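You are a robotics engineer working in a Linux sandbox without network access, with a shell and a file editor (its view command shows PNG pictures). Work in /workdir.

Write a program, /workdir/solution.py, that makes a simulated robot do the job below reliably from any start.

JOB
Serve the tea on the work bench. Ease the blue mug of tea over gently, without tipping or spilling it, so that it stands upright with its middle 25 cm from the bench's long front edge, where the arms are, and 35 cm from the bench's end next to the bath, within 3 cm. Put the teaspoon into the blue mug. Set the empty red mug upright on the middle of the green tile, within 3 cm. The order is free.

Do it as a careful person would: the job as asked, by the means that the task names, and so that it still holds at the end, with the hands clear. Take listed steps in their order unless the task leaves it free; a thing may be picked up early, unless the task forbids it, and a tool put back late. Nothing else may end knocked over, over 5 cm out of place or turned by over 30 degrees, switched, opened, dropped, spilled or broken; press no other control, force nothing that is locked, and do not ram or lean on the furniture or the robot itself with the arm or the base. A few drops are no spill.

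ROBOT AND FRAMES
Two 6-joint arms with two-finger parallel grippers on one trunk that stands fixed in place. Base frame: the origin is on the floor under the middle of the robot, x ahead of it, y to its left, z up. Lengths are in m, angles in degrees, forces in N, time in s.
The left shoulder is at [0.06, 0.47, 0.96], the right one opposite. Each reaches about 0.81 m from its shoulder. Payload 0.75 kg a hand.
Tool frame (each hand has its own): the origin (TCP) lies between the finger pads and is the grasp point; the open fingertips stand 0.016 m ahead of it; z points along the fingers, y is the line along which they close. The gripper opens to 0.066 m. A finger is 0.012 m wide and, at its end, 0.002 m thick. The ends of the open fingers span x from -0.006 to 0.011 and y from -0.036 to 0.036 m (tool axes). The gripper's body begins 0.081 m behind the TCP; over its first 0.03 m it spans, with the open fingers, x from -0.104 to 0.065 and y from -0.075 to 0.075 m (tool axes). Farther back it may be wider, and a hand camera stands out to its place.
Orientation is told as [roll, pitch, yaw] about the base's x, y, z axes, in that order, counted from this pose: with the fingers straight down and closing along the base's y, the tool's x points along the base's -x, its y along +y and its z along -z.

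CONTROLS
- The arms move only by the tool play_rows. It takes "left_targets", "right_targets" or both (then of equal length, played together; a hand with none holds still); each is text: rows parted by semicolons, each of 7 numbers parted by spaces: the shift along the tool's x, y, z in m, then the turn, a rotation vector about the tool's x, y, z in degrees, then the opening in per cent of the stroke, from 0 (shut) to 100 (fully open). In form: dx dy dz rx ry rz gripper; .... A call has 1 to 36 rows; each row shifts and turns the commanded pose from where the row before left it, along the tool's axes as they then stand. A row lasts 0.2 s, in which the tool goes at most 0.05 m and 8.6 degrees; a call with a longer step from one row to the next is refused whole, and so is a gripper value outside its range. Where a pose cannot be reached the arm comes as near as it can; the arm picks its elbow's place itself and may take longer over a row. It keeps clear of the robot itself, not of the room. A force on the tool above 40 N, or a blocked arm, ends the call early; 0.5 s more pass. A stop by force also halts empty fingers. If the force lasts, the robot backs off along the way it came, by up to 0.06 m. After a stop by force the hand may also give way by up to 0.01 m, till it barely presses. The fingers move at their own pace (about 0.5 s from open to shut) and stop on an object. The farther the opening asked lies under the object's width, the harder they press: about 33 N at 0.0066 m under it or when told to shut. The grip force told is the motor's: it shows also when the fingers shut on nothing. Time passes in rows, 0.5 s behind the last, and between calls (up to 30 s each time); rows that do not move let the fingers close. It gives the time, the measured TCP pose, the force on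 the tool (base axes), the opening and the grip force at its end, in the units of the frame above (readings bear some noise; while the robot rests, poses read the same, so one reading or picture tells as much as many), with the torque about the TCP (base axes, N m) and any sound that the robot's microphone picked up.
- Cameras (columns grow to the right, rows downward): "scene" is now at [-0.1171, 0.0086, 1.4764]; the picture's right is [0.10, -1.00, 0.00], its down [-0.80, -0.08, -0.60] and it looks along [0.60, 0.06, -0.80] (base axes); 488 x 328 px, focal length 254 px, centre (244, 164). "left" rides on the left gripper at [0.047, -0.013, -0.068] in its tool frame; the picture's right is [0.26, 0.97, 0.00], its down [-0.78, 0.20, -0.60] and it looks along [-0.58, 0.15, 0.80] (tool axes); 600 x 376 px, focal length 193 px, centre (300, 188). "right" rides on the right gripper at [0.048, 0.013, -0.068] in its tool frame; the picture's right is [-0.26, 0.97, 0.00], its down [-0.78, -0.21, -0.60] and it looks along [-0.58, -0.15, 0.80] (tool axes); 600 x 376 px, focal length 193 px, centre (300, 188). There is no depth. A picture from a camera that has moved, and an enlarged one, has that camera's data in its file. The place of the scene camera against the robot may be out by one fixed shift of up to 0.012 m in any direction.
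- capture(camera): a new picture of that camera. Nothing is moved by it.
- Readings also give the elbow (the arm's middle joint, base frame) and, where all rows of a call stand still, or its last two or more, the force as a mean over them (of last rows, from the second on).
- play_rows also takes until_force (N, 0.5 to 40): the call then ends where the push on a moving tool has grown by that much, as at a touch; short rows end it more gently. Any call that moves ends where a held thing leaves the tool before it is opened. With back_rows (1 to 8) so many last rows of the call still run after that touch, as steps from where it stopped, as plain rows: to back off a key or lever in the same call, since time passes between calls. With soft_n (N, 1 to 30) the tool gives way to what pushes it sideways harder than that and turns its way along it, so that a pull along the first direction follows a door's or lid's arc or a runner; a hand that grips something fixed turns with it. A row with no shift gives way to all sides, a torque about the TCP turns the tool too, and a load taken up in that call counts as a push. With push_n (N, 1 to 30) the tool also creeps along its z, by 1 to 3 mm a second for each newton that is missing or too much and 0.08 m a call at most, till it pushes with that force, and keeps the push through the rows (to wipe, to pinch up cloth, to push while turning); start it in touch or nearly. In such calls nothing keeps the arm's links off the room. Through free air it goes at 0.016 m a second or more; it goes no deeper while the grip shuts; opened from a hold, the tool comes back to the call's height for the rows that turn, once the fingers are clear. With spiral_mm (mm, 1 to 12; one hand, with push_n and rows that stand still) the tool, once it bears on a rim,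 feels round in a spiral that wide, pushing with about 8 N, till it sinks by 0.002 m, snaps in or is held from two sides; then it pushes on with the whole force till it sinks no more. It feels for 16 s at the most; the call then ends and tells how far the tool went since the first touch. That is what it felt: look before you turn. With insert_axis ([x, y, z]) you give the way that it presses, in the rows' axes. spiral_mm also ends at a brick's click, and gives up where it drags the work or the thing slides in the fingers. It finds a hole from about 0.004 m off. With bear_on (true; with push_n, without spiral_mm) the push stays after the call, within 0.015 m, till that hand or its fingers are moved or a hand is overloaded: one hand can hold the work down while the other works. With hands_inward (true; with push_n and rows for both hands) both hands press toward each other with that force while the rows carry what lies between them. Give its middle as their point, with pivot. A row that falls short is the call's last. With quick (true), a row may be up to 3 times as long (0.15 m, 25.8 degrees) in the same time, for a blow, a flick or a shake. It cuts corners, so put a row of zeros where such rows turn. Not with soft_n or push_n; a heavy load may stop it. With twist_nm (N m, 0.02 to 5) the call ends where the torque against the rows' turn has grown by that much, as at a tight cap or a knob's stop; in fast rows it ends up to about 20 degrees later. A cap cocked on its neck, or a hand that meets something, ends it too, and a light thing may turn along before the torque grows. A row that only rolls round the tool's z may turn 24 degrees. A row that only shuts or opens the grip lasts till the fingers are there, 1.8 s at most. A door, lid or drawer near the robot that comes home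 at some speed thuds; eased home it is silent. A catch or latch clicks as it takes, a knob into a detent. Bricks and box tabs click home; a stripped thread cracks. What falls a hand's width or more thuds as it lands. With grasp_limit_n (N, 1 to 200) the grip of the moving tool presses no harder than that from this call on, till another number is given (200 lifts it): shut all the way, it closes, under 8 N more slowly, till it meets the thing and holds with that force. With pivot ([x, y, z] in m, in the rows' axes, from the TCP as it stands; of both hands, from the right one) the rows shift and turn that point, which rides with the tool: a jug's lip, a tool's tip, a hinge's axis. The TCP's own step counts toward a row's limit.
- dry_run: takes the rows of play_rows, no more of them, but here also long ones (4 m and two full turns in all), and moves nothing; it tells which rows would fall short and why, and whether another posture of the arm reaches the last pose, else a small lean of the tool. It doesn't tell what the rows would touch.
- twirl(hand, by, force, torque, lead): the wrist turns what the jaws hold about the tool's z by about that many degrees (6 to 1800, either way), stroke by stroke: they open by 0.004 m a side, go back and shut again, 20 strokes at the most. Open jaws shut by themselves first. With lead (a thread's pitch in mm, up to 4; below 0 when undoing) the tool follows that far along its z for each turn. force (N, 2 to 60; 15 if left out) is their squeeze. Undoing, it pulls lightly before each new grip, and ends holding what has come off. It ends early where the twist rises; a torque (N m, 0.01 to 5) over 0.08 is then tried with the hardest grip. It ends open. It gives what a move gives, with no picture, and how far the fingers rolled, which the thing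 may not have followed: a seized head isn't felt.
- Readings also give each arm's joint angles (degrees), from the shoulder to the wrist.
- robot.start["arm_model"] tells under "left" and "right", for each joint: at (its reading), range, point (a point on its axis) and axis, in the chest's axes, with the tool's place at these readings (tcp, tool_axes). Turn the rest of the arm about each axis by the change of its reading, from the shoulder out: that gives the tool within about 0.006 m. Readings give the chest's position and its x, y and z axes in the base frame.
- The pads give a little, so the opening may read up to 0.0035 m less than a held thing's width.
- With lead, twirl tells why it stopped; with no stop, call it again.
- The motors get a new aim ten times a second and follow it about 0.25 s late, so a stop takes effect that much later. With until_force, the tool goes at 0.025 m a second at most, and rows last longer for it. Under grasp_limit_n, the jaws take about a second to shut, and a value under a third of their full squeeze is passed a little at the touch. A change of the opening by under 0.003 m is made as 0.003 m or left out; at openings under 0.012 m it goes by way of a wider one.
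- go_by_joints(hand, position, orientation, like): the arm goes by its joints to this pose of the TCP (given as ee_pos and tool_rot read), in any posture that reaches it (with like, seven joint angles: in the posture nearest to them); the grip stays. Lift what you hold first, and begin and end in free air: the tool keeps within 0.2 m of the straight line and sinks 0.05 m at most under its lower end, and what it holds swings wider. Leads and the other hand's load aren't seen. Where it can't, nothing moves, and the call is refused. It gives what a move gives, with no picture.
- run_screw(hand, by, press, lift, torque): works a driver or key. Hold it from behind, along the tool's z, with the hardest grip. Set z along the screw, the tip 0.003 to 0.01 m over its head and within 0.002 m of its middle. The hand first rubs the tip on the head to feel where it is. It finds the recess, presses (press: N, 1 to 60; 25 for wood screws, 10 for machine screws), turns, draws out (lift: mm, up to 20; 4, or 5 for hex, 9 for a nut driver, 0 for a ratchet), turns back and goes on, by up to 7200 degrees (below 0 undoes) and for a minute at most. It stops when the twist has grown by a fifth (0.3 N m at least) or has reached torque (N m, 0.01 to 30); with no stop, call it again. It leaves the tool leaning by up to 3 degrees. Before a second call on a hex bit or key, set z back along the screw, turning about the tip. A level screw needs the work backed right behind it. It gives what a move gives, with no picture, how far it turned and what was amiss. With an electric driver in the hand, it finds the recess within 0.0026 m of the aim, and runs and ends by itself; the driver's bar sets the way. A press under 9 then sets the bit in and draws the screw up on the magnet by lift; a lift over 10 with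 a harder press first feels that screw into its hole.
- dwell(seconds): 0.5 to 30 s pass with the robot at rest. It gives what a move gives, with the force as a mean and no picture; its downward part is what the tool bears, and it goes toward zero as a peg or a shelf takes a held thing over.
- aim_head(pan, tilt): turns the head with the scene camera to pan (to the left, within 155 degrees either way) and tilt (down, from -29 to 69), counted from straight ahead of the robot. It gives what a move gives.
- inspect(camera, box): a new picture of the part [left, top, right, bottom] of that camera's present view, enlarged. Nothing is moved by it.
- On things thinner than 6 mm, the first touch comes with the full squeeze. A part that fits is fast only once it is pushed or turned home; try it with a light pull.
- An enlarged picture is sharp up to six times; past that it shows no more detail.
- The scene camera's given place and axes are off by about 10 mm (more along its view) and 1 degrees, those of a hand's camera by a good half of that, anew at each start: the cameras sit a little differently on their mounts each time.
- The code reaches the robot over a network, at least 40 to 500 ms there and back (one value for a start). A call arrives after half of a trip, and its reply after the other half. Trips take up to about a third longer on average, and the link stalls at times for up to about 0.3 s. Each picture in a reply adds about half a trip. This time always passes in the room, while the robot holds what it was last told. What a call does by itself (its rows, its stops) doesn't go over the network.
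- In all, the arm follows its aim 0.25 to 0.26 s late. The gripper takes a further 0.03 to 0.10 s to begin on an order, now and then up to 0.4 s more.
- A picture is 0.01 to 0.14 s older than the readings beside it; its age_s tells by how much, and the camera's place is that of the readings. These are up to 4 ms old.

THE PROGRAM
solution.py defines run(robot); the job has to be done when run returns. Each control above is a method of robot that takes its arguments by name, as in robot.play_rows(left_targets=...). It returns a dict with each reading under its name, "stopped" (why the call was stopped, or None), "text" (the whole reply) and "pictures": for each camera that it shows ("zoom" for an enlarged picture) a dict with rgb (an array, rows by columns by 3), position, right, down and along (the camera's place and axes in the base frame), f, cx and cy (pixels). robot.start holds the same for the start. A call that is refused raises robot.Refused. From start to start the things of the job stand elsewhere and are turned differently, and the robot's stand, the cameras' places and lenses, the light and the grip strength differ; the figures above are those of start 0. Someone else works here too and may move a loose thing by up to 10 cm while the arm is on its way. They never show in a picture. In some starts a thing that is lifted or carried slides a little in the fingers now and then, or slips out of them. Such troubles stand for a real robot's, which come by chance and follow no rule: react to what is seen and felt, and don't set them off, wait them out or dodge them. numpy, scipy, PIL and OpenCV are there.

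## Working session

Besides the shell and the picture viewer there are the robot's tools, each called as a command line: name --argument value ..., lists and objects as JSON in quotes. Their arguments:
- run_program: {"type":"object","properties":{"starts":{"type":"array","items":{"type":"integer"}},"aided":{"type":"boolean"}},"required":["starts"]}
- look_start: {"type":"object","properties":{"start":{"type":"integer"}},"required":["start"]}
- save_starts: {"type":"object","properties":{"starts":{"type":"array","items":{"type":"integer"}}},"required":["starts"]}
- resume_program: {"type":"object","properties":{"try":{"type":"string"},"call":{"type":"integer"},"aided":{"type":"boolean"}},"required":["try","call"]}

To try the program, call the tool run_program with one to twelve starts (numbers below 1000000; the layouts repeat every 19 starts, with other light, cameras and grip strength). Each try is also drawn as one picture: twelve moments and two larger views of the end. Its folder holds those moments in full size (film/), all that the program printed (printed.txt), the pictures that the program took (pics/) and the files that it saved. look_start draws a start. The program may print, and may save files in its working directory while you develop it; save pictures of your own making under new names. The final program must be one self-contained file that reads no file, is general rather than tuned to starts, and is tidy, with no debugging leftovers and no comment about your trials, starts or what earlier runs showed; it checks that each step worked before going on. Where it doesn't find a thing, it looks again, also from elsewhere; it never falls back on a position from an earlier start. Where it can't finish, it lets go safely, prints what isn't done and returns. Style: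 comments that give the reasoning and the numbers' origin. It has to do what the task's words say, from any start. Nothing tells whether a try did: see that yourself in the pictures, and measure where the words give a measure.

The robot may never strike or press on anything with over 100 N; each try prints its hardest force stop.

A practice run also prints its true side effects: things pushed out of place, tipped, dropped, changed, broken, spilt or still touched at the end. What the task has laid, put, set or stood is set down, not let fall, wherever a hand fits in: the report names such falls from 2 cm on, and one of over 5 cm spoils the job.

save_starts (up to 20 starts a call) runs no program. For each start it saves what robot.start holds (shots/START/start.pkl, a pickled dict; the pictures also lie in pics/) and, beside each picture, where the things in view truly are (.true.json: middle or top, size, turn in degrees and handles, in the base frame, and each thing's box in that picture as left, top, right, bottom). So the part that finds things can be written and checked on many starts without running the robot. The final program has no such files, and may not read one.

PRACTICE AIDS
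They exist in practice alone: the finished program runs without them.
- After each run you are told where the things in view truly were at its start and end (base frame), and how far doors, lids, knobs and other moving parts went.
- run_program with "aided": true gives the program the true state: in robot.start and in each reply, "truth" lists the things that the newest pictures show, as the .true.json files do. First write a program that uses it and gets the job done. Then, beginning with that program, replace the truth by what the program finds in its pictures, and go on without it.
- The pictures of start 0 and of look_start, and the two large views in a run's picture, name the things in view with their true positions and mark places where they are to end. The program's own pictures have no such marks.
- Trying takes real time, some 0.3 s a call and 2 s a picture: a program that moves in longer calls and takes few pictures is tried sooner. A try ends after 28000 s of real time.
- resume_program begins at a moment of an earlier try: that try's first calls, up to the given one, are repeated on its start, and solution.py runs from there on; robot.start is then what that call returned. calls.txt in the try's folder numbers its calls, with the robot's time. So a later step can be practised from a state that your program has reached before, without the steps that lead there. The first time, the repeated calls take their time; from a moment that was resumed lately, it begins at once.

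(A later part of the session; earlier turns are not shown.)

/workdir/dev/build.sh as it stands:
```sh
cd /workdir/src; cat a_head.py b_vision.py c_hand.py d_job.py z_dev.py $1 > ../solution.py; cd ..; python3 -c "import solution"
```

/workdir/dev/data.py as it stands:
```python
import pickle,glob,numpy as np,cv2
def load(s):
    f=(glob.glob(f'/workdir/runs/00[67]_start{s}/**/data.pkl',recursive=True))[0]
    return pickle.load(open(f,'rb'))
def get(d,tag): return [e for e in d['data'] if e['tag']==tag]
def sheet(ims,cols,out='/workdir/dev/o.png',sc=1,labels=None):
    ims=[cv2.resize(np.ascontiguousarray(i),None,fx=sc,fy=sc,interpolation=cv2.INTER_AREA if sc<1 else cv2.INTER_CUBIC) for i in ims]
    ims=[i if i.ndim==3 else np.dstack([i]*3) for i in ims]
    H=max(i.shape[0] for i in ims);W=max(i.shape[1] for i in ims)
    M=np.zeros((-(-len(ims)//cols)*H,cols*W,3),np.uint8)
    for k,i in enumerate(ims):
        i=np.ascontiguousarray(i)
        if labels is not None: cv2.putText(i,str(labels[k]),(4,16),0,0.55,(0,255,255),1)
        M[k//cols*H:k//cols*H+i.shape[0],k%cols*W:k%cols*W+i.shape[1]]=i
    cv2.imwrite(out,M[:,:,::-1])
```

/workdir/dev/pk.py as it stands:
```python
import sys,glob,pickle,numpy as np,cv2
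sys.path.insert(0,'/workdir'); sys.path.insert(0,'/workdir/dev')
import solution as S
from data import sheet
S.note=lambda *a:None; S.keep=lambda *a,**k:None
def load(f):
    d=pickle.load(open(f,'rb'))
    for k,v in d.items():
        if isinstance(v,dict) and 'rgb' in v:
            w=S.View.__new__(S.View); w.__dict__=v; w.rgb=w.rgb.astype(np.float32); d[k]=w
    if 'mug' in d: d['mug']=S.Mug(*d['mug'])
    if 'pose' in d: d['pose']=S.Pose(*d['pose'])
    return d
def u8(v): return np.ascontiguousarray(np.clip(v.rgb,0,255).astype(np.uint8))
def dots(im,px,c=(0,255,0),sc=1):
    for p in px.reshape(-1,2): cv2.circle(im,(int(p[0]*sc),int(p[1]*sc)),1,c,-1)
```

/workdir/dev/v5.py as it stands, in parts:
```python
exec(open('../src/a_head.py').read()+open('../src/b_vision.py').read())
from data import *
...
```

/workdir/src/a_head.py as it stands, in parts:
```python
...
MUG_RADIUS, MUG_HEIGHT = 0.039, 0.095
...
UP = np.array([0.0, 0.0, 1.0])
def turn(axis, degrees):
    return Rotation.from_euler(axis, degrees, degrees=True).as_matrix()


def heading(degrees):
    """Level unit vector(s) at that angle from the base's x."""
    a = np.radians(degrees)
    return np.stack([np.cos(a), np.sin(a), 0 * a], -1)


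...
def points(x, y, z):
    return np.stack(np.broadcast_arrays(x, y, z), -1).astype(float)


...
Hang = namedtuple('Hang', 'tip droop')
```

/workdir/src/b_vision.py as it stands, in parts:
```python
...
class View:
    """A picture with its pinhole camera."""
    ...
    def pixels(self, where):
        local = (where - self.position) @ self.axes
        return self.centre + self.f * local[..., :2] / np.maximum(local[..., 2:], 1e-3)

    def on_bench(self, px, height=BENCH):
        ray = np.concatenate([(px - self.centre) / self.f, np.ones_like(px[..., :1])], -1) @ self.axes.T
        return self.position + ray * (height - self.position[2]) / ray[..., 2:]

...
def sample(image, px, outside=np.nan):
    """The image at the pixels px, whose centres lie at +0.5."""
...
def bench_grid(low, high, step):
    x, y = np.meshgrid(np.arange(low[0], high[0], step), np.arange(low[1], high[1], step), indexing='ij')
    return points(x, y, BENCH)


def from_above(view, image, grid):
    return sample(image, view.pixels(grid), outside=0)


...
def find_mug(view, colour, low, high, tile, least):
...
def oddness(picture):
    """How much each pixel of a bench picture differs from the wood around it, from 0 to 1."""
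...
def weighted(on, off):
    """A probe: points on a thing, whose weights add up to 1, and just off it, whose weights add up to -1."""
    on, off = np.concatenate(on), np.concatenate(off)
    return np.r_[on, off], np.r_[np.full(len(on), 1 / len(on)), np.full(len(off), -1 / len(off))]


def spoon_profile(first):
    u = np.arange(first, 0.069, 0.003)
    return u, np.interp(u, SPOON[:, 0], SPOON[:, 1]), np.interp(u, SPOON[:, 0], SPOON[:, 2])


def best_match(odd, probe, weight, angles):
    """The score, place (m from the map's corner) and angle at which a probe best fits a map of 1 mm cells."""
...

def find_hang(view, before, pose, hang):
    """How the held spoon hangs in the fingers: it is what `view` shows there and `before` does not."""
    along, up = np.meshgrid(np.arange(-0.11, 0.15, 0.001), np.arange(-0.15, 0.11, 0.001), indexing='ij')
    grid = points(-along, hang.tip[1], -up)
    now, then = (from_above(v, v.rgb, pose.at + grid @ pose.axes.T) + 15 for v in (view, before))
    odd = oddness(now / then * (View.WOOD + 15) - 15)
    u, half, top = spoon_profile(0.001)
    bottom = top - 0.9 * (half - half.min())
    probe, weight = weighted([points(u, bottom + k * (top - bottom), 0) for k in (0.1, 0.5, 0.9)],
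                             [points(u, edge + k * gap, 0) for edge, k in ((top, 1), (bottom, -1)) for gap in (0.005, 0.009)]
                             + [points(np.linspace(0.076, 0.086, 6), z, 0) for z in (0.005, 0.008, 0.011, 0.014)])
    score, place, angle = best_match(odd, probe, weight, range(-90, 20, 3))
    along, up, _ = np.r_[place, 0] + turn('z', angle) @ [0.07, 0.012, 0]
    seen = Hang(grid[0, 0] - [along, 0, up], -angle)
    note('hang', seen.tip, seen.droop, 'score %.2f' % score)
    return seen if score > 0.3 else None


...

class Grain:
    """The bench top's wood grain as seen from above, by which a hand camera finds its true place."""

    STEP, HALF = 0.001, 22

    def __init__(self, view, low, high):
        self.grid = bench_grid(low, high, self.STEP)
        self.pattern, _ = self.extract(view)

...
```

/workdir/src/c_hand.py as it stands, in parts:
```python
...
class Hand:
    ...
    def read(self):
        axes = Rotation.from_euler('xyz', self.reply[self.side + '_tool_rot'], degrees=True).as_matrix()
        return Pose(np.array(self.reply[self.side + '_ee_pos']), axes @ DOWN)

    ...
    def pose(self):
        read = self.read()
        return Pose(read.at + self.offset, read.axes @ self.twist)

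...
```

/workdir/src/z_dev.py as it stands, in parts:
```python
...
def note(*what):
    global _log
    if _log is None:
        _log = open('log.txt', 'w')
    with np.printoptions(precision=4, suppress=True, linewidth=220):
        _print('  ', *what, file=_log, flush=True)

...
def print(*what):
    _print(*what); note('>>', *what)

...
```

View /workdir/dev/o.png

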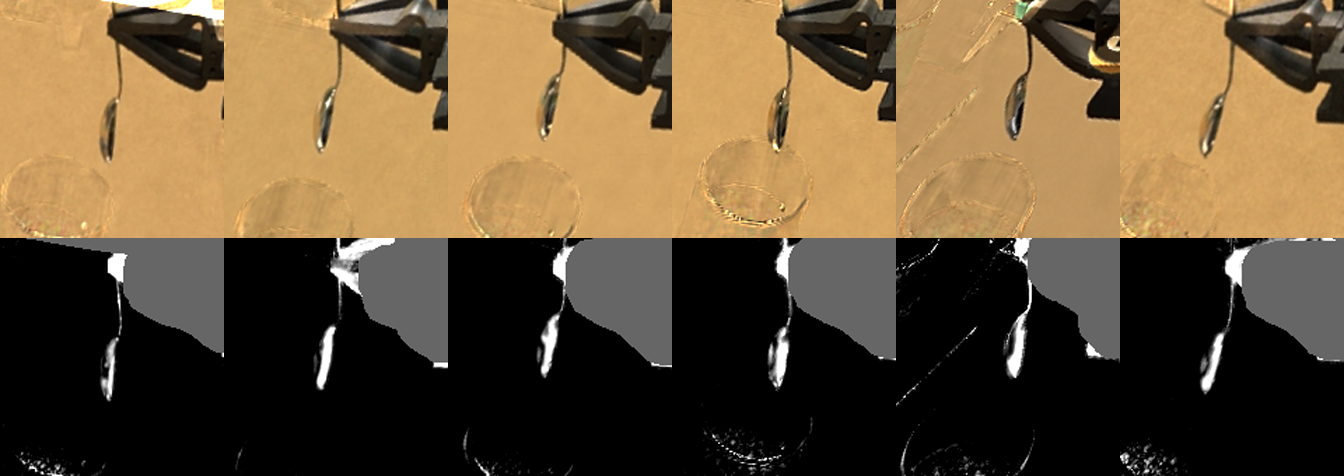

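```bash
cd /workdir; python3 - <<'E'
f='src/b_vision.py'; s=open(f).read()
a=s.index('def find_hang'); b=s.index('class Grain:')
s=s[:a]+'''def newness(view, before, grid):
    """How much the picture has changed at these points since `before`, from 0 to 1; soft shadows do not count."""
    now, then = (from_above(v, v.rgb, grid) + 15 for v in (view, before))
    return oddness(now / then * (View.WOOD + 15) - 15)


def find_hang(view, before, pose, hang):
    """How the held spoon hangs in the fingers: it is what `view` shows there and `before` does not."""
    along, up = np.meshgrid(np.arange(-0.11, 0.15, 0.001), np.arange(-0.15, 0.11, 0.001), indexing='ij')
    grid = points(-along, hang.tip[1], -up)
    u, half, top = spoon_profile(0.001)
    depth, bowl = 0.9 * (half - half.min()), u > 0.026
    on = [points(u, top, 0)] + [points(u, top - k * depth, 0)[bowl] for k in (0.2, 0.4, 0.7)]
    off = [points(u, edge, 0) for gap in (0.005, 0.009) for edge in (top + gap, top - depth - gap)]
    off += [points(np.linspace(0.076, 0.086, 6), z, 0) for z in (0.005, 0.008, 0.011, 0.014)]
    score, place, angle = best_match(newness(view, before, pose.at + grid @ pose.axes.T), *weighted(on, off), range(-90, 20, 3))
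    along, up, _ = np.r_[place, 0] + turn('z', angle) @ [0.07, 0.012, 0]
    seen = Hang(grid[0, 0] - [along, 0, up], -angle)
    note('hang', seen.tip, seen.droop, 'score %.2f' % score)
    return seen if score > 0.3 else None


def spoon_in(view, before, mug):
    """Whether a new streak runs from within the mug up over its rim, as the handle of a leaning spoon does."""
    grid = bench_grid(mug.at - 0.15, mug.at + 0.15, 0.001) + MUG_HEIGHT * UP
    new = cv2.dilate(newness(view, before, grid), np.ones((3, 3)))
    new -= cv2.blur(new, (21, 21))
    yaw, slope, rise = np.meshgrid(np.arange(0, 360, 3), np.arange(0.25, 0.85, 0.06), np.linspace(-0.015, 0.03, 24), indexing='ij')
    streaks = mug.at + heading(yaw) * (0.033 + slope * rise)[..., None] + UP * (MUG_HEIGHT + rise)[..., None]
    seen = view.on_bench(view.pixels(streaks), grid[0, 0, 2]) - grid[0, 0]
    score = sample(new, seen[..., 1::-1] / 0.001 + 0.5, 0).mean(-1).max()
    note('spoon in', 'score %.2f' % score)
    return score > 0.25


'''+s[b:]
open(f,'w').write(s)
E
sh dev/build.sh; cd dev; cat > t_hang.py <<'E'
from pk import *
import time
ims=[];lab=[]
out=[]
R=sys.argv[1]
S.note=lambda *a: out.append(' '.join(str(np.round(x,3)) if isinstance(x,np.ndarray) else str(x) for x in a))
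for f in sorted(glob.glob(f'../runs/{R}_*/held_*.pkl')):
    d=load(f); v=d['view']; p=d['pose']; im=u8(v); t=v.pixels(p.at+p.axes@d['tip']); dots(im,t)
    n=int(f[-7:-4]); g=[x for x in sorted(glob.glob(f[:-12]+'survey_*.pkl')) if int(x[-7:-4])<n][-1]
    t0=time.time(); h=S.find_hang(v,load(g)['view'],p,S.Hang(d['tip'],5))
    print(f[8:],d['tip'].round(3),out[-1],'true tilt',d['truth'] and d['truth']['tilt'])
    if h: dots(im,v.pixels(p.at+p.axes@h.tip),(255,0,0))
    c=t.astype(int); im=np.pad(im,((150,150),(150,150),(0,0)))[c[1]+30:c[1]+190,c[0]+100:c[0]+200]
    ims.append(im); lab.append(f.split('/')[2][4:])
sheet(ims,9,labels=lab,sc=1.5)
for d in sorted(glob.glob(f'../runs/{R}_*')):
    vs=[load(f)['view'] for f in sorted(glob.glob(d+'/survey_*.pkl'))]; r=[]
    for b,v in zip(vs,vs[1:]):
        m=S.find_mug(v,'blue',np.array([.3,-.3]),np.array([.6,.3]),None,.35)
        S.spoon_in(v,b,m); r.append(out[-1][-4:])
    print(d[8:],r)
E
python3 t_hang.py 013
```

```text
013_start1/held_089.pkl [-0.09   0.001  0.01 ] hang [-0.091  0.001 -0.009] 12 score 0.64 true tilt 76
013_start1/held_092.pkl [-0.09   0.001  0.01 ] hang [-0.095  0.001  0.013] 9 score 0.46 true tilt 76
013_start16/held_088.pkl [-0.091  0.002  0.011] hang [-0.087  0.002  0.019] 9 score 0.65 true tilt 81
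013_start2/held_116.pkl [-0.086  0.002  0.012] hang [-0.079  0.002  0.021] 12 score 0.61 true tilt 78
013_start3/held_089.pkl [-0.087  0.001  0.011] hang [-0.087  0.001  0.013] 9 score 0.61 true tilt 74
013_start4/held_084.pkl [-0.089 -0.015  0.011] hang [-0.079 -0.015  0.007] 12 score 0.68 true tilt 76
013_start5/held_113.pkl [-0.089  0.003  0.026] hang [-0.09   0.003  0.028] 18 score 0.64 true tilt 72
013_start1 ['0.37', '0.05', '0.50', '0.22', '0.21', '0.20', '0.20', '0.29']
013_start16 ['0.29', '0.11', '0.33']
013_start2 ['0.19', '0.24', '0.10', '0.22']
013_start3 ['0.27', '0.07', '0.42']
013_start4 ['0.21', '0.20', '0.21', '0.14']
013_start5 ['0.39', '0.39', '0.10', '0.31']
```

View /workdir/dev/o.png

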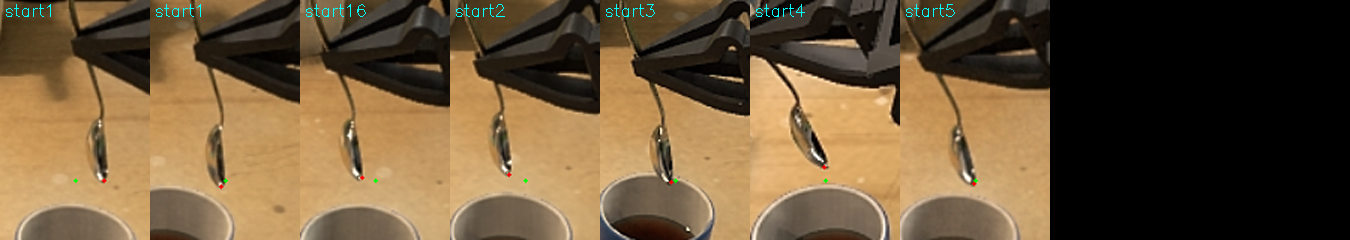

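```bash
cd /workdir; wc -l src/*.py; cat src/a_head.py; cat src/b_vision.py
```

```text
   89 src/a_head.py
  398 src/b_vision.py
  217 src/c_hand.py
  418 src/d_job.py
   44 src/x_exp.py
   50 src/z_dev.py
 1216 total
"""Serve the tea: red mug onto the tile, blue mug to its place, teaspoon into the blue mug."""

import copy
import itertools
from collections import namedtuple
from functools import partial

import cv2
import numpy as np
from scipy.ndimage import gaussian_filter1d
from scipy.optimize import least_squares, minimize
from scipy.spatial.transform import Rotation

BENCH = 0.86
TILE_SIDE, TILE_TOP = 0.15, BENCH + 0.007
MUG_RADIUS, MUG_HEIGHT = 0.039, 0.095
HANDLE = np.array([(.048, .082), (.056, .083), (.066, .078), (.072, .068), (.0735, .055),
                   (.071, .042), (.063, .028), (.052, .019)])
SPOON = np.array([(-.070, .0030, .002), (-.060, .0042, .002), (-.040, .0035, .003),
                  (-.025, .0030, .005), (.000, .0023, .009), (.018, .0023, .012),
                  (.026, .0070, .012), (.034, .0120, .012), (.045, .0145, .012),
                  (.056, .0125, .012), (.065, .0075, .012), (.070, .0010, .012)])
FAR_CORNER = (0.75, 0.6)
NAMES = {'red': 'red mug', 'blue': 'blue mug', 'spoon': 'teaspoon'}
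JOBS = {'red': 'the red mug on the middle of the tile', 'blue': 'the blue mug in its place', 'spoon': 'the teaspoon in the blue mug'}
UP = np.array([0.0, 0.0, 1.0])


def turn(axis, degrees):
    return Rotation.from_euler(axis, degrees, degrees=True).as_matrix()


def heading(degrees):
    """Level unit vector(s) at that angle from the base's x."""
    a = np.radians(degrees)
    return np.stack([np.cos(a), np.sin(a), 0 * a], -1)


def bearing(vector):
    return np.degrees(np.arctan2(vector[1], vector[0]))


def wrap(degrees):
    return (degrees + 180) % 360 - 180


def apart(a, b):
    """Distance as seen from above."""
    return np.linalg.norm(np.asarray(a)[..., :2] - np.asarray(b)[..., :2], axis=-1)


def points(x, y, z):
    return np.stack(np.broadcast_arrays(x, y, z), -1).astype(float)


def ramp(value, low, high):
    return np.clip((value - low) / (high - low), 0, 1).astype(np.float32)


class Setback(Exception):
    """A step did not work out; the hand withdraws and the bench is looked over anew."""


class Mug(namedtuple('Mug', 'at yaw handle_seen')):
    """`at` is the middle of its foot, `yaw` the bearing of its handle."""

    def gap(self, where):
        side = np.minimum(apart(where, self.at) - MUG_RADIUS, apart(where, self.at + 0.06 * heading(self.yaw)) - 0.018)
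        return np.maximum(side, where[..., 2] - self.at[2] - MUG_HEIGHT)


class Tile(namedtuple('Tile', 'at yaw')):
    def gap(self, where):
        beyond = np.abs((where - self.at) @ turn('z', self.yaw))[..., :2] - TILE_SIDE / 2
        side = np.linalg.norm(np.maximum(beyond, 0), axis=-1) + np.minimum(beyond.max(-1), 0)
        return np.maximum(side, where[..., 2] - TILE_TOP)


class Spoon(namedtuple('Spoon', 'at yaw')):
    """`at` is on the bench under its middle, `yaw` the bearing of its bowl."""

    def gap(self, where):
        u = np.linspace(-0.07, 0.07, 15)
        side = apart(where[..., None, :], self.at + u[:, None] * heading(self.yaw)) - np.interp(u, *SPOON.T[:2])
        return np.maximum(side.min(-1), where[..., 2] - BENCH - 0.015)



Hang = namedtuple('Hang', 'tip droop')

# ------------------------------------------------------------------ pictures

class View:
    """A picture with its pinhole camera."""

    WOOD = np.array([200, 155, 95], np.float32)

    def __init__(self, picture):
        self.position = np.array(picture['position'], float)
        self.axes = np.array([picture['right'], picture['down'], picture['along']], float).T
        self.f = picture['f']
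        self.centre = np.array([picture['cx'], picture['cy']], float)
        rgb = picture['rgb'].astype(np.float32)
        r, g, b = np.moveaxis(rgb, -1, 0)
        wood = (r > 1.25 * b) & (g > 0.6 * r) & (g < r) & (r > 0.5 * np.percentile(r, 90))
        if wood.mean() > 0.03:
            rgb *= self.WOOD / np.median(rgb[wood], axis=0)
        self.rgb = rgb

    def moved(self, change):
        """The same picture with the camera shifted by change[:3] and turned by change[3:6]."""
        view = copy.copy(self)
        view.position = self.position + change[:3]
        view.axes = Rotation.from_rotvec(change[3:6], degrees=True).as_matrix() @ self.axes
        return view

    def pixels(self, where):
        local = (where - self.position) @ self.axes
        return self.centre + self.f * local[..., :2] / np.maximum(local[..., 2:], 1e-3)

    def on_bench(self, px, height=BENCH):
        ray = np.concatenate([(px - self.centre) / self.f, np.ones_like(px[..., :1])], -1) @ self.axes.T
        return self.position + ray * (height - self.position[2]) / ray[..., 2:]

    def edges(self, where, along):
        """Pixels and outward normals of outline points that run anticlockwise along `along`."""
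        px = self.pixels(where)
        tangent = self.pixels(where + 1e-4 * along) - px
        tangent /= np.linalg.norm(tangent, axis=-1, keepdims=True) + 1e-12
        return px, tangent[..., ::-1] * [-1, 1]

    def colour(self, name):
        """How much each pixel has that colour, from 0 to 1."""
        r, g, b = np.moveaxis(self.rgb, -1, 0)
        if name == 'red':
            return ramp((r - g) / (r + g + 10), 0.19, 0.40)
        if name == 'blue':
            return ramp((b - r) / (r + b + 10), -0.14, 0.08)
        if name == 'green':
            return ramp((g - r) / (r + g + 10), -0.05, 0.05) * ramp(g, 30, 70)
        return (ramp((r - b) / (r + b + 10), 0.12, 0.28) * ramp((r - g) / (r + g + 10), 0.02, 0.07)
                * ramp((r - g) / (r + g + 10), 0.30, 0.22) * ramp(r, 90, 170))


def sample(image, px, outside=np.nan):
    """The image at the pixels px, whose centres lie at +0.5."""
    flat = np.clip(px.reshape(-1, 2) - 0.5, -9, 9999).astype(np.float32)
    count = len(flat)
    flat = np.resize(flat, (-(-count // 1024), 1024, 2))     # remap takes no side over 32767
    values = cv2.remap(image, flat, None, cv2.INTER_LINEAR, borderValue=(outside,) * 4)
    return values.reshape(-1, *image.shape[2:])[:count].reshape(px.shape[:-1] + image.shape[2:])


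def contrast(inside, px, out, depths):
    """How much more `inside` is just within an outline than just outside, per outline point."""
    return np.mean([np.nan_to_num(sample(inside, px - d * out) - sample(inside, px + d * out))
                    for d in depths], axis=0)


def fit_outlines(parts, guess, spread, reaches):
    """Adjust parameters till outlines lie on the borders of their colours."""
    x = guess = np.array(guess, float)
    for reach in reaches:
        offsets = np.arange(-reach, reach + 0.1, 0.25)
        borders = []
        for inside, outline in parts:
            px, out = outline(x)
            step = contrast(inside, px + out * offsets[:, None, None], out, (0.6, 1.2, 1.8))
            borders.append((px + out * offsets[step.argmax(0), None], out, ramp(step.max(0), 0.2, 0.6)))
        px, out, trust = map(np.concatenate, zip(*borders))

        def misses(x):
            return ((np.concatenate([outline(x)[0] for _, outline in parts]) - px) * out).sum(-1)

        for _ in range(2):
            weight = np.sqrt(trust) / (1 + (misses(x) / (0.5 * reach)) ** 2)
            x = least_squares(lambda x: np.r_[weight * misses(x), (x - guess) / spread], x, x_scale=spread).x
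    return x, [contrast(inside, *outline(x), (1.5, 3)).mean() for inside, outline in parts]


def bench_grid(low, high, step):
    x, y = np.meshgrid(np.arange(low[0], high[0], step), np.arange(low[1], high[1], step), indexing='ij')
    return points(x, y, BENCH)


def from_above(view, image, grid):
    return sample(image, view.pixels(grid), outside=0)


# ------------------------------------------------------------------ things in pictures

def mug_outline(view, foot, lean=(0, 0)):
    """The border of the mug's coloured wall: near half of the rim, both sides, near half of the foot."""
    foot = np.asarray(foot, float)[..., None, :]
    axes = Rotation.from_rotvec([*lean, 0], degrees=True).as_matrix()
    eye = (view.position - foot) @ axes
    facing = np.degrees(np.arctan2(eye[..., 1], eye[..., 0]))
    half = np.degrees(np.arccos(np.minimum(MUG_RADIUS / apart(eye, 0 * eye), 1)))
    arc, side, one = np.linspace(-0.9, 0.9, 20), np.linspace(0.008, 0.09, 12), np.ones(12)
    angle = facing + half * np.r_[arc, arc, one, -one]
    radius = np.r_[np.full(20, MUG_RADIUS - 0.0015), np.full(44, MUG_RADIUS)]
    height = np.r_[np.full(20, 0.001), np.full(20, MUG_HEIGHT - 0.001), side, side]
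    where = heading(angle) * radius[:, None] + UP * height[:, None]
    along = heading(angle + 90) * np.repeat([1, -1, 0], [20, 20, 24])[:, None] + UP * np.r_[np.zeros(40), one, -one][:, None]
    return view.edges(foot + where @ axes.T, along @ axes.T)


def handle_bearing(view, inside, foot):
    """The bearing at which the most of a handle shows beyond the mug's wall, and how well it shows."""
    angles = np.arange(0, 360, 2.0)
    where = foot + heading(angles)[:, None] * HANDLE[:, :1] + UP * HANDLE[:, 1:]
    ring = foot + heading(angles) * MUG_RADIUS
    hull = cv2.convexHull(view.pixels(np.r_[ring, ring + UP * MUG_HEIGHT]).astype(np.int32))
    beyond = 1 - cv2.dilate(cv2.fillConvexPoly(np.zeros_like(inside), hull, 1), np.ones((5, 5)))
    score = sample((inside - 0.3) * beyond, view.pixels(where), outside=0).mean(1)
    score = gaussian_filter1d(score, 2, mode='wrap') + 0.1 * gaussian_filter1d(score, 15, mode='wrap')
    return wrap(angles[score.argmax()]), score.max()


def find_mug(view, colour, low, high, tile, least):
    inside = view.colour(colour)

    def match(feet):
        px, out = mug_outline(view, feet)
        millimetre = view.f / np.linalg.norm(feet - view.position, axis=1)[:, None, None] / 1000
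        return contrast(inside, px, out * millimetre, (2, 4, 7)).mean(1)

    feet = bench_grid(low, high, 0.005).reshape(-1, 3)
    wall = feet + MUG_RADIUS * heading(bearing((view.position - feet).T)) + 0.07 * UP
    feet = feet[sample(cv2.dilate(inside, np.ones((25, 25))), view.pixels(wall), outside=0) > 0.5]
    if not len(feet):
        return None
    if tile:
        feet[tile.gap(feet) < 0, 2] = TILE_TOP
    x, _ = fit_outlines([(inside, lambda x: mug_outline(view, x[:3], x[3:]))],
                        [*feet[match(feet).argmax()], 0, 0], [0.05, 0.05, 0.001, 1, 1], (10, 6, 4, 3))
    score = match(x[None, :3])[0]
    note(colour, 'mug', x, 'score %.2f' % score, 'handle %.0f %.2f' % handle_bearing(view, inside, x[:3]))
    if score < least:
        return None
    return Mug(x[:3], *handle_bearing(view, inside, x[:3]))


def tile_outline(view, middle, yaw):
    sides = yaw + np.repeat([0, 90, 180, 270], 16)
    along = heading(sides + 90)
    where = (heading(sides) + along * np.tile(np.linspace(-0.93, 0.93, 16), 4)[:, None]) * (TILE_SIDE / 2 - 0.001)
    return view.edges(where + points(middle[..., :1], middle[..., 1:2], TILE_TOP), along)


def find_tile(view, low, high):
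    green = view.colour('green')
    grid = bench_grid(low, high, 0.005)
    share = cv2.blur(from_above(view, green, grid), (25, 25))
    middles = grid[share > max(0.2, 0.6 * share.max())]
    if not len(middles):
        return None
    yaws = np.arange(0, 90, 5)
    match = np.array([contrast(green, *tile_outline(view, middles, yaw), (3, 7)).mean(1) for yaw in yaws])
    i, j = np.unravel_index(match.argmax(), match.shape)
    x, (score,) = fit_outlines([(green, lambda x: tile_outline(view, x[:2], x[2]))],
                               [*middles[j, :2], yaws[i]], [0.1, 0.1, 20], (8, 5, 3))
    note('tile', x, 'score %.2f' % score)
    return Tile(points(x[0], x[1], TILE_TOP), x[2]) if score > 0.3 else None


def bench_edge(view, wood, axis, span, across):
    """Pixels on the edge at which the bench top begins along the base's x (axis 0) or y (axis 1)."""
    at, slope, run = np.meshgrid(np.arange(*span, 0.001), np.arange(-0.07, 0.071, 0.005),
                                 np.linspace(*across, 50), indexing='ij')
    at = at + slope * (run - np.mean(across))

    def line(inward):
        return view.pixels(points(*(at + inward, run)[::1 - 2 * axis], BENCH))

    score = sum(sample(wood, line(d), 0) - sample(wood, line(-d), 0) for d in (0.001, 0.003, 0.008)).mean(-1)
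    return line(0)[np.unravel_index(score.argmax(), score.shape)][[0, -1]]


def calibrate_scene(view):
    wood, green = view.colour('wood'), view.colour('green')
    front = bench_edge(view, wood, 0, (0.1, 0.42), (-0.3, 0.45))
    x0 = view.on_bench(front)[:, 0].mean()
    end = bench_edge(view, wood, 1, (-0.68, -0.25), (x0 + 0.02, 0.8))
    y0 = view.on_bench(end)[:, 1].mean()
    spread = np.array([1e-4, 1e-4, 0.02, 2, 2, 2, 0.1, 0.1, 0.1, 0.1, 20])

    def askew(x):
        seen = view.moved(x).on_bench
        return np.r_[np.r_[seen(front)[:, 0] - x[6], seen(end)[:, 1] - x[7]] / 0.001, x[:6] / spread[:6]]

    x = least_squares(askew, [0] * 6 + [x0, y0], x_scale=spread[:8]).x
    tile = find_tile(view.moved(x), x[6:] + 0.02, FAR_CORNER)
    if tile is None:
        return None
    run = np.linspace(0.02, 1, 60)
    parts = [(green, lambda x: tile_outline(view.moved(x), x[8:10], x[10])),
             (wood, lambda x: view.moved(x).edges(points(x[6], x[7] + 0.9 * run, BENCH), heading(-90))),
             (wood, lambda x: view.moved(x).edges(points(x[6] + 0.5 * run, x[7], BENCH), heading(0)))]
    x, scores = fit_outlines(parts, [*x, *tile.at[:2], tile.yaw], spread, (6, 4, 3, 2))
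    note('calibration', x, np.array(scores))
    return (x[:6], x[6:8]) if min(scores) > 0.35 else None


def stitch(pictures, f=800):
    """One large picture from enlarged parts of one view."""
    size = np.array(pictures[0]['rgb'].shape[1::-1])
    corners = np.array([(np.array([[0, 0], size]) - [p['cx'], p['cy']]) * f / p['f'] for p in pictures])
    low, high = corners[:, 0].min(0), corners[:, 1].max(0)
    whole = np.zeros((*(high - low).astype(int)[::-1], 3), np.uint8)
    for p, corner in zip(pictures, corners[:, 0]):
        scale = f / p['f']
        shift = corner - low + (scale - 1) / 2
        cv2.warpAffine(p['rgb'], np.c_[scale * np.eye(2), shift], whole.shape[1::-1], whole,
                       cv2.INTER_LINEAR, cv2.BORDER_TRANSPARENT)
    return dict(pictures[0], rgb=whole, f=f, cx=-low[0], cy=-low[1])


def is_wood(rgb):
    r, g, b = np.moveaxis(rgb, -1, 0)
    return (r > 1.2 * b) & (g > 0.62 * r) & (g < 0.95 * r) & (r > 85)


def oddness(picture):
    """How much each pixel of a bench picture differs from the wood around it, from 0 to 1."""
    around = cv2.medianBlur(np.clip(picture, 0, 255).astype(np.uint8), 51).astype(np.float32)
    r, g, b = np.moveaxis(np.log((picture + 15) / (around + 15)), -1, 0)
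    odd = ramp(np.sqrt((g / 1.0) ** 2 + ((r - g) / 0.13) ** 2 + ((g - b) / 0.3) ** 2), 0.3, 1.2)
    odd[cv2.erode(is_wood(around).astype(np.uint8), np.ones((17, 17))) == 0] = 0.4
    return odd


def weighted(on, off):
    """A probe: points on a thing, whose weights add up to 1, and just off it, whose weights add up to -1."""
    on, off = np.concatenate(on), np.concatenate(off)
    return np.r_[on, off], np.r_[np.full(len(on), 1 / len(on)), np.full(len(off), -1 / len(off))]


def spoon_profile(first):
    u = np.arange(first, 0.069, 0.003)
    return u, np.interp(u, SPOON[:, 0], SPOON[:, 1]), np.interp(u, SPOON[:, 0], SPOON[:, 2])


def best_match(odd, probe, weight, angles):
    """The score, place (m from the map's corner) and angle at which a probe best fits a map of 1 mm cells."""
    coarse = cv2.GaussianBlur(odd, (0, 0), 1.0)[::2, ::2]
    fits = []
    for angle in angles:
        kernel = np.zeros((91, 91), np.float32)
        np.add.at(kernel, tuple(np.rint((probe @ turn('z', angle).T)[:, :2].T / 0.002).astype(int) + 45), weight)
        match = cv2.matchTemplate(coarse, kernel, cv2.TM_CCORR)
        fits.append((match.max(), 0.002 * (np.array(np.unravel_index(match.argmax(), match.shape)) + 45), angle))
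    return max(fits, key=lambda fit: fit[0])


def find_spoon(view, low, high):
    if np.any(high - low < 0.01):
        return None
    grid = bench_grid(low - 0.09, high + 0.09, 0.001) + 0.006 * UP
    odd = oddness(from_above(view, view.rgb, grid))
    u, half, height = spoon_profile(-0.067)
    ends = [points(k * np.linspace(0.072, 0.080, 5), v, z) for k, z in ((-1, 0.002), (1, 0.012)) for v in (-0.003, 0, 0.003)]
    probe, weight = weighted([points(u, k * half, height) for k in (-0.7, 0, 0.7)],
                             [points(u, k * (half + gap), height) for k in (-1, 1) for gap in (0.003, 0.007)] + ends)
    _, place, yaw = best_match(odd, probe, weight, range(0, 360, 4))
    odd = cv2.GaussianBlur(odd, (0, 0), 0.8)

    def misfit(x):
        where = probe @ turn('z', x[2]).T + [x[0], x[1], BENCH]
        seen = view.on_bench(view.pixels(where), grid[0, 0, 2]) - grid[0, 0]
        return -weight @ sample(odd, seen[:, 1::-1] / 0.001 + 0.5, 0)

    start = np.r_[grid[0, 0, :2] + place, yaw]
    simplex = start + np.r_[np.zeros((1, 3)), np.diag([0.003, 0.003, 2])]
    fit = minimize(misfit, start, method='Nelder-Mead', options=dict(initial_simplex=simplex, xatol=1e-4, fatol=1e-4))
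    note('spoon', fit.x, 'score %.2f' % -fit.fun)
    return Spoon(points(*fit.x[:2], BENCH), fit.x[2]) if -fit.fun > 0.45 else None


def newness(view, before, grid):
    """How much the picture has changed at these points since `before`, from 0 to 1; soft shadows do not count."""
    now, then = (from_above(v, v.rgb, grid) + 15 for v in (view, before))
    return oddness(now / then * (View.WOOD + 15) - 15)


def find_hang(view, before, pose, hang):
    """How the held spoon hangs in the fingers: it is what `view` shows there and `before` does not."""
    along, up = np.meshgrid(np.arange(-0.11, 0.15, 0.001), np.arange(-0.15, 0.11, 0.001), indexing='ij')
    grid = points(-along, hang.tip[1], -up)
    u, half, top = spoon_profile(0.001)
    depth, bowl = 0.9 * (half - half.min()), u > 0.026
    on = [points(u, top, 0)] + [points(u, top - k * depth, 0)[bowl] for k in (0.2, 0.4, 0.7)]
    off = [points(u, edge, 0) for gap in (0.005, 0.009) for edge in (top + gap, top - depth - gap)]
    off += [points(np.linspace(0.076, 0.086, 6), z, 0) for z in (0.005, 0.008, 0.011, 0.014)]
    score, place, angle = best_match(newness(view, before, pose.at + grid @ pose.axes.T), *weighted(on, off), range(-90, 20, 3))
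    along, up, _ = np.r_[place, 0] + turn('z', angle) @ [0.07, 0.012, 0]
    seen = Hang(grid[0, 0] - [along, 0, up], -angle)
    note('hang', seen.tip, seen.droop, 'score %.2f' % score)
    return seen if score > 0.3 else None


def spoon_in(view, before, mug):
    """Whether a new streak runs from within the mug up over its rim, as the handle of a leaning spoon does."""
    grid = bench_grid(mug.at - 0.15, mug.at + 0.15, 0.001) + MUG_HEIGHT * UP
    new = cv2.dilate(newness(view, before, grid), np.ones((3, 3)))
    new -= cv2.blur(new, (21, 21))
    yaw, slope, rise = np.meshgrid(np.arange(0, 360, 3), np.arange(0.25, 0.85, 0.06), np.linspace(-0.015, 0.03, 24), indexing='ij')
    streaks = mug.at + heading(yaw) * (0.033 + slope * rise)[..., None] + UP * (MUG_HEIGHT + rise)[..., None]
    seen = view.on_bench(view.pixels(streaks), grid[0, 0, 2]) - grid[0, 0]
    score = sample(new, seen[..., 1::-1] / 0.001 + 0.5, 0).mean(-1).max()
    note('spoon in', 'score %.2f' % score)
    return score > 0.25


class Grain:
    """The bench top's wood grain as seen from above, by which a hand camera finds its true place."""

    STEP, HALF = 0.001, 22

    def __init__(self, view, low, high):
        self.grid = bench_grid(low, high, self.STEP)
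        self.pattern, _ = self.extract(view)

    def extract(self, view):
        rgb = from_above(view, view.rgb, self.grid)
        bare = cv2.erode(is_wood(rgb).astype(np.uint8), np.ones((7, 7)))
        level = np.log(rgb[..., 2] + 10)
        detail = cv2.GaussianBlur(level, (0, 0), 1.3) - cv2.GaussianBlur(level, (0, 0), 5)
        return np.clip(detail, -0.15, 0.15) * bare, bare

    def matches(self, view, reach):
        pattern, bare = self.extract(view)
        known, h = np.pad(self.pattern, reach), self.HALF
        pairs = []
        for i in range(h, pattern.shape[0] - h, 16):
            for j in range(h, pattern.shape[1] - h, 16):
                here = self.grid[i, j]
                if bare[i - h:i + h, j - h:j + h].mean() < 0.85 or apart(here, view.position) > 0.36:
                    continue
                match = cv2.matchTemplate(known[i - h:i + h + 2 * reach, j - h:j + h + 2 * reach],
                                          pattern[i - h:i + h, j - h:j + h], cv2.TM_CCOEFF_NORMED)
                _, best, _, (v, u) = cv2.minMaxLoc(match)
                if best > 0.45:
                    pairs.append([*view.pixels(here), *(here + self.STEP * np.array([u - reach, v - reach, 0]))])
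        pairs = np.reshape(pairs, (-1, 5))
        return pairs[:, :2], pairs[:, 2:]

    def correction(self, view):
        x, spread = np.zeros(6), np.array([0.02] * 3 + [4] * 3)
        rng = np.random.default_rng(0)
        for reach in (60, 20, 6):
            px, spots = self.matches(view.moved(x), reach)
            if len(px) < 10:
                return None

            def misses(x, some=slice(None)):
                return view.moved(x).pixels(spots[some]) - px[some]

            def solve(some):
                return least_squares(lambda x: np.r_[misses(x, some).ravel(), x / spread], x, x_scale=spread).x

            def agreeing(x):
                return np.linalg.norm(misses(x), axis=1) < 1.5 + reach / 30

            x = max([x] + [solve(rng.choice(len(px), 3, replace=False)) for _ in range(reach)], key=lambda x: agreeing(x).sum())
            for _ in range(2):
                x = solve(agreeing(x))
        note('grain', agreeing(x).sum(), 'of', len(px))
        return x if agreeing(x).sum() >= max(12, len(px) / 2) else None


def finger_outline(view, shift):
    """The last 25 mm of both open fingers in the tool frame, for a camera that sits `shift` off its given place."""
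    a, b = np.array([0.0085, 0.034, 0.016]), np.array([-0.0025, 0.034, 0.016])
    back, front = np.array([0.194, 0.464, -1]), np.array([-0.290, 0.071, -1])
    long, short = np.linspace(0.002, 0.025, 12)[:, None], np.linspace(0.15, 0.85, 12)[:, None]
    where = np.r_[a + long * back, a + short * (b - a), b + long * front]
    along, mirror = np.repeat([-back, b - a, front], 12, axis=0), np.array([1, -1, 1])
    return view.edges(np.r_[where, where * mirror] - shift[..., None, :], np.r_[along, -along * mirror])


def mount_shift(view, dark):
    shifts = np.stack(np.meshgrid(*[np.arange(-0.021, 0.022, 0.003)] * 3), -1).reshape(-1, 3)
    guess = shifts[contrast(dark, *finger_outline(view, shifts), (2, 5)).mean(1).argmax()]
    shift, (score,) = fit_outlines([(dark, lambda x: finger_outline(view, x))], guess, [0.01] * 3, (8, 5, 3))
    note('mount', shift, 'score %.2f' % score)
    return shift if score > 0.7 else None
```

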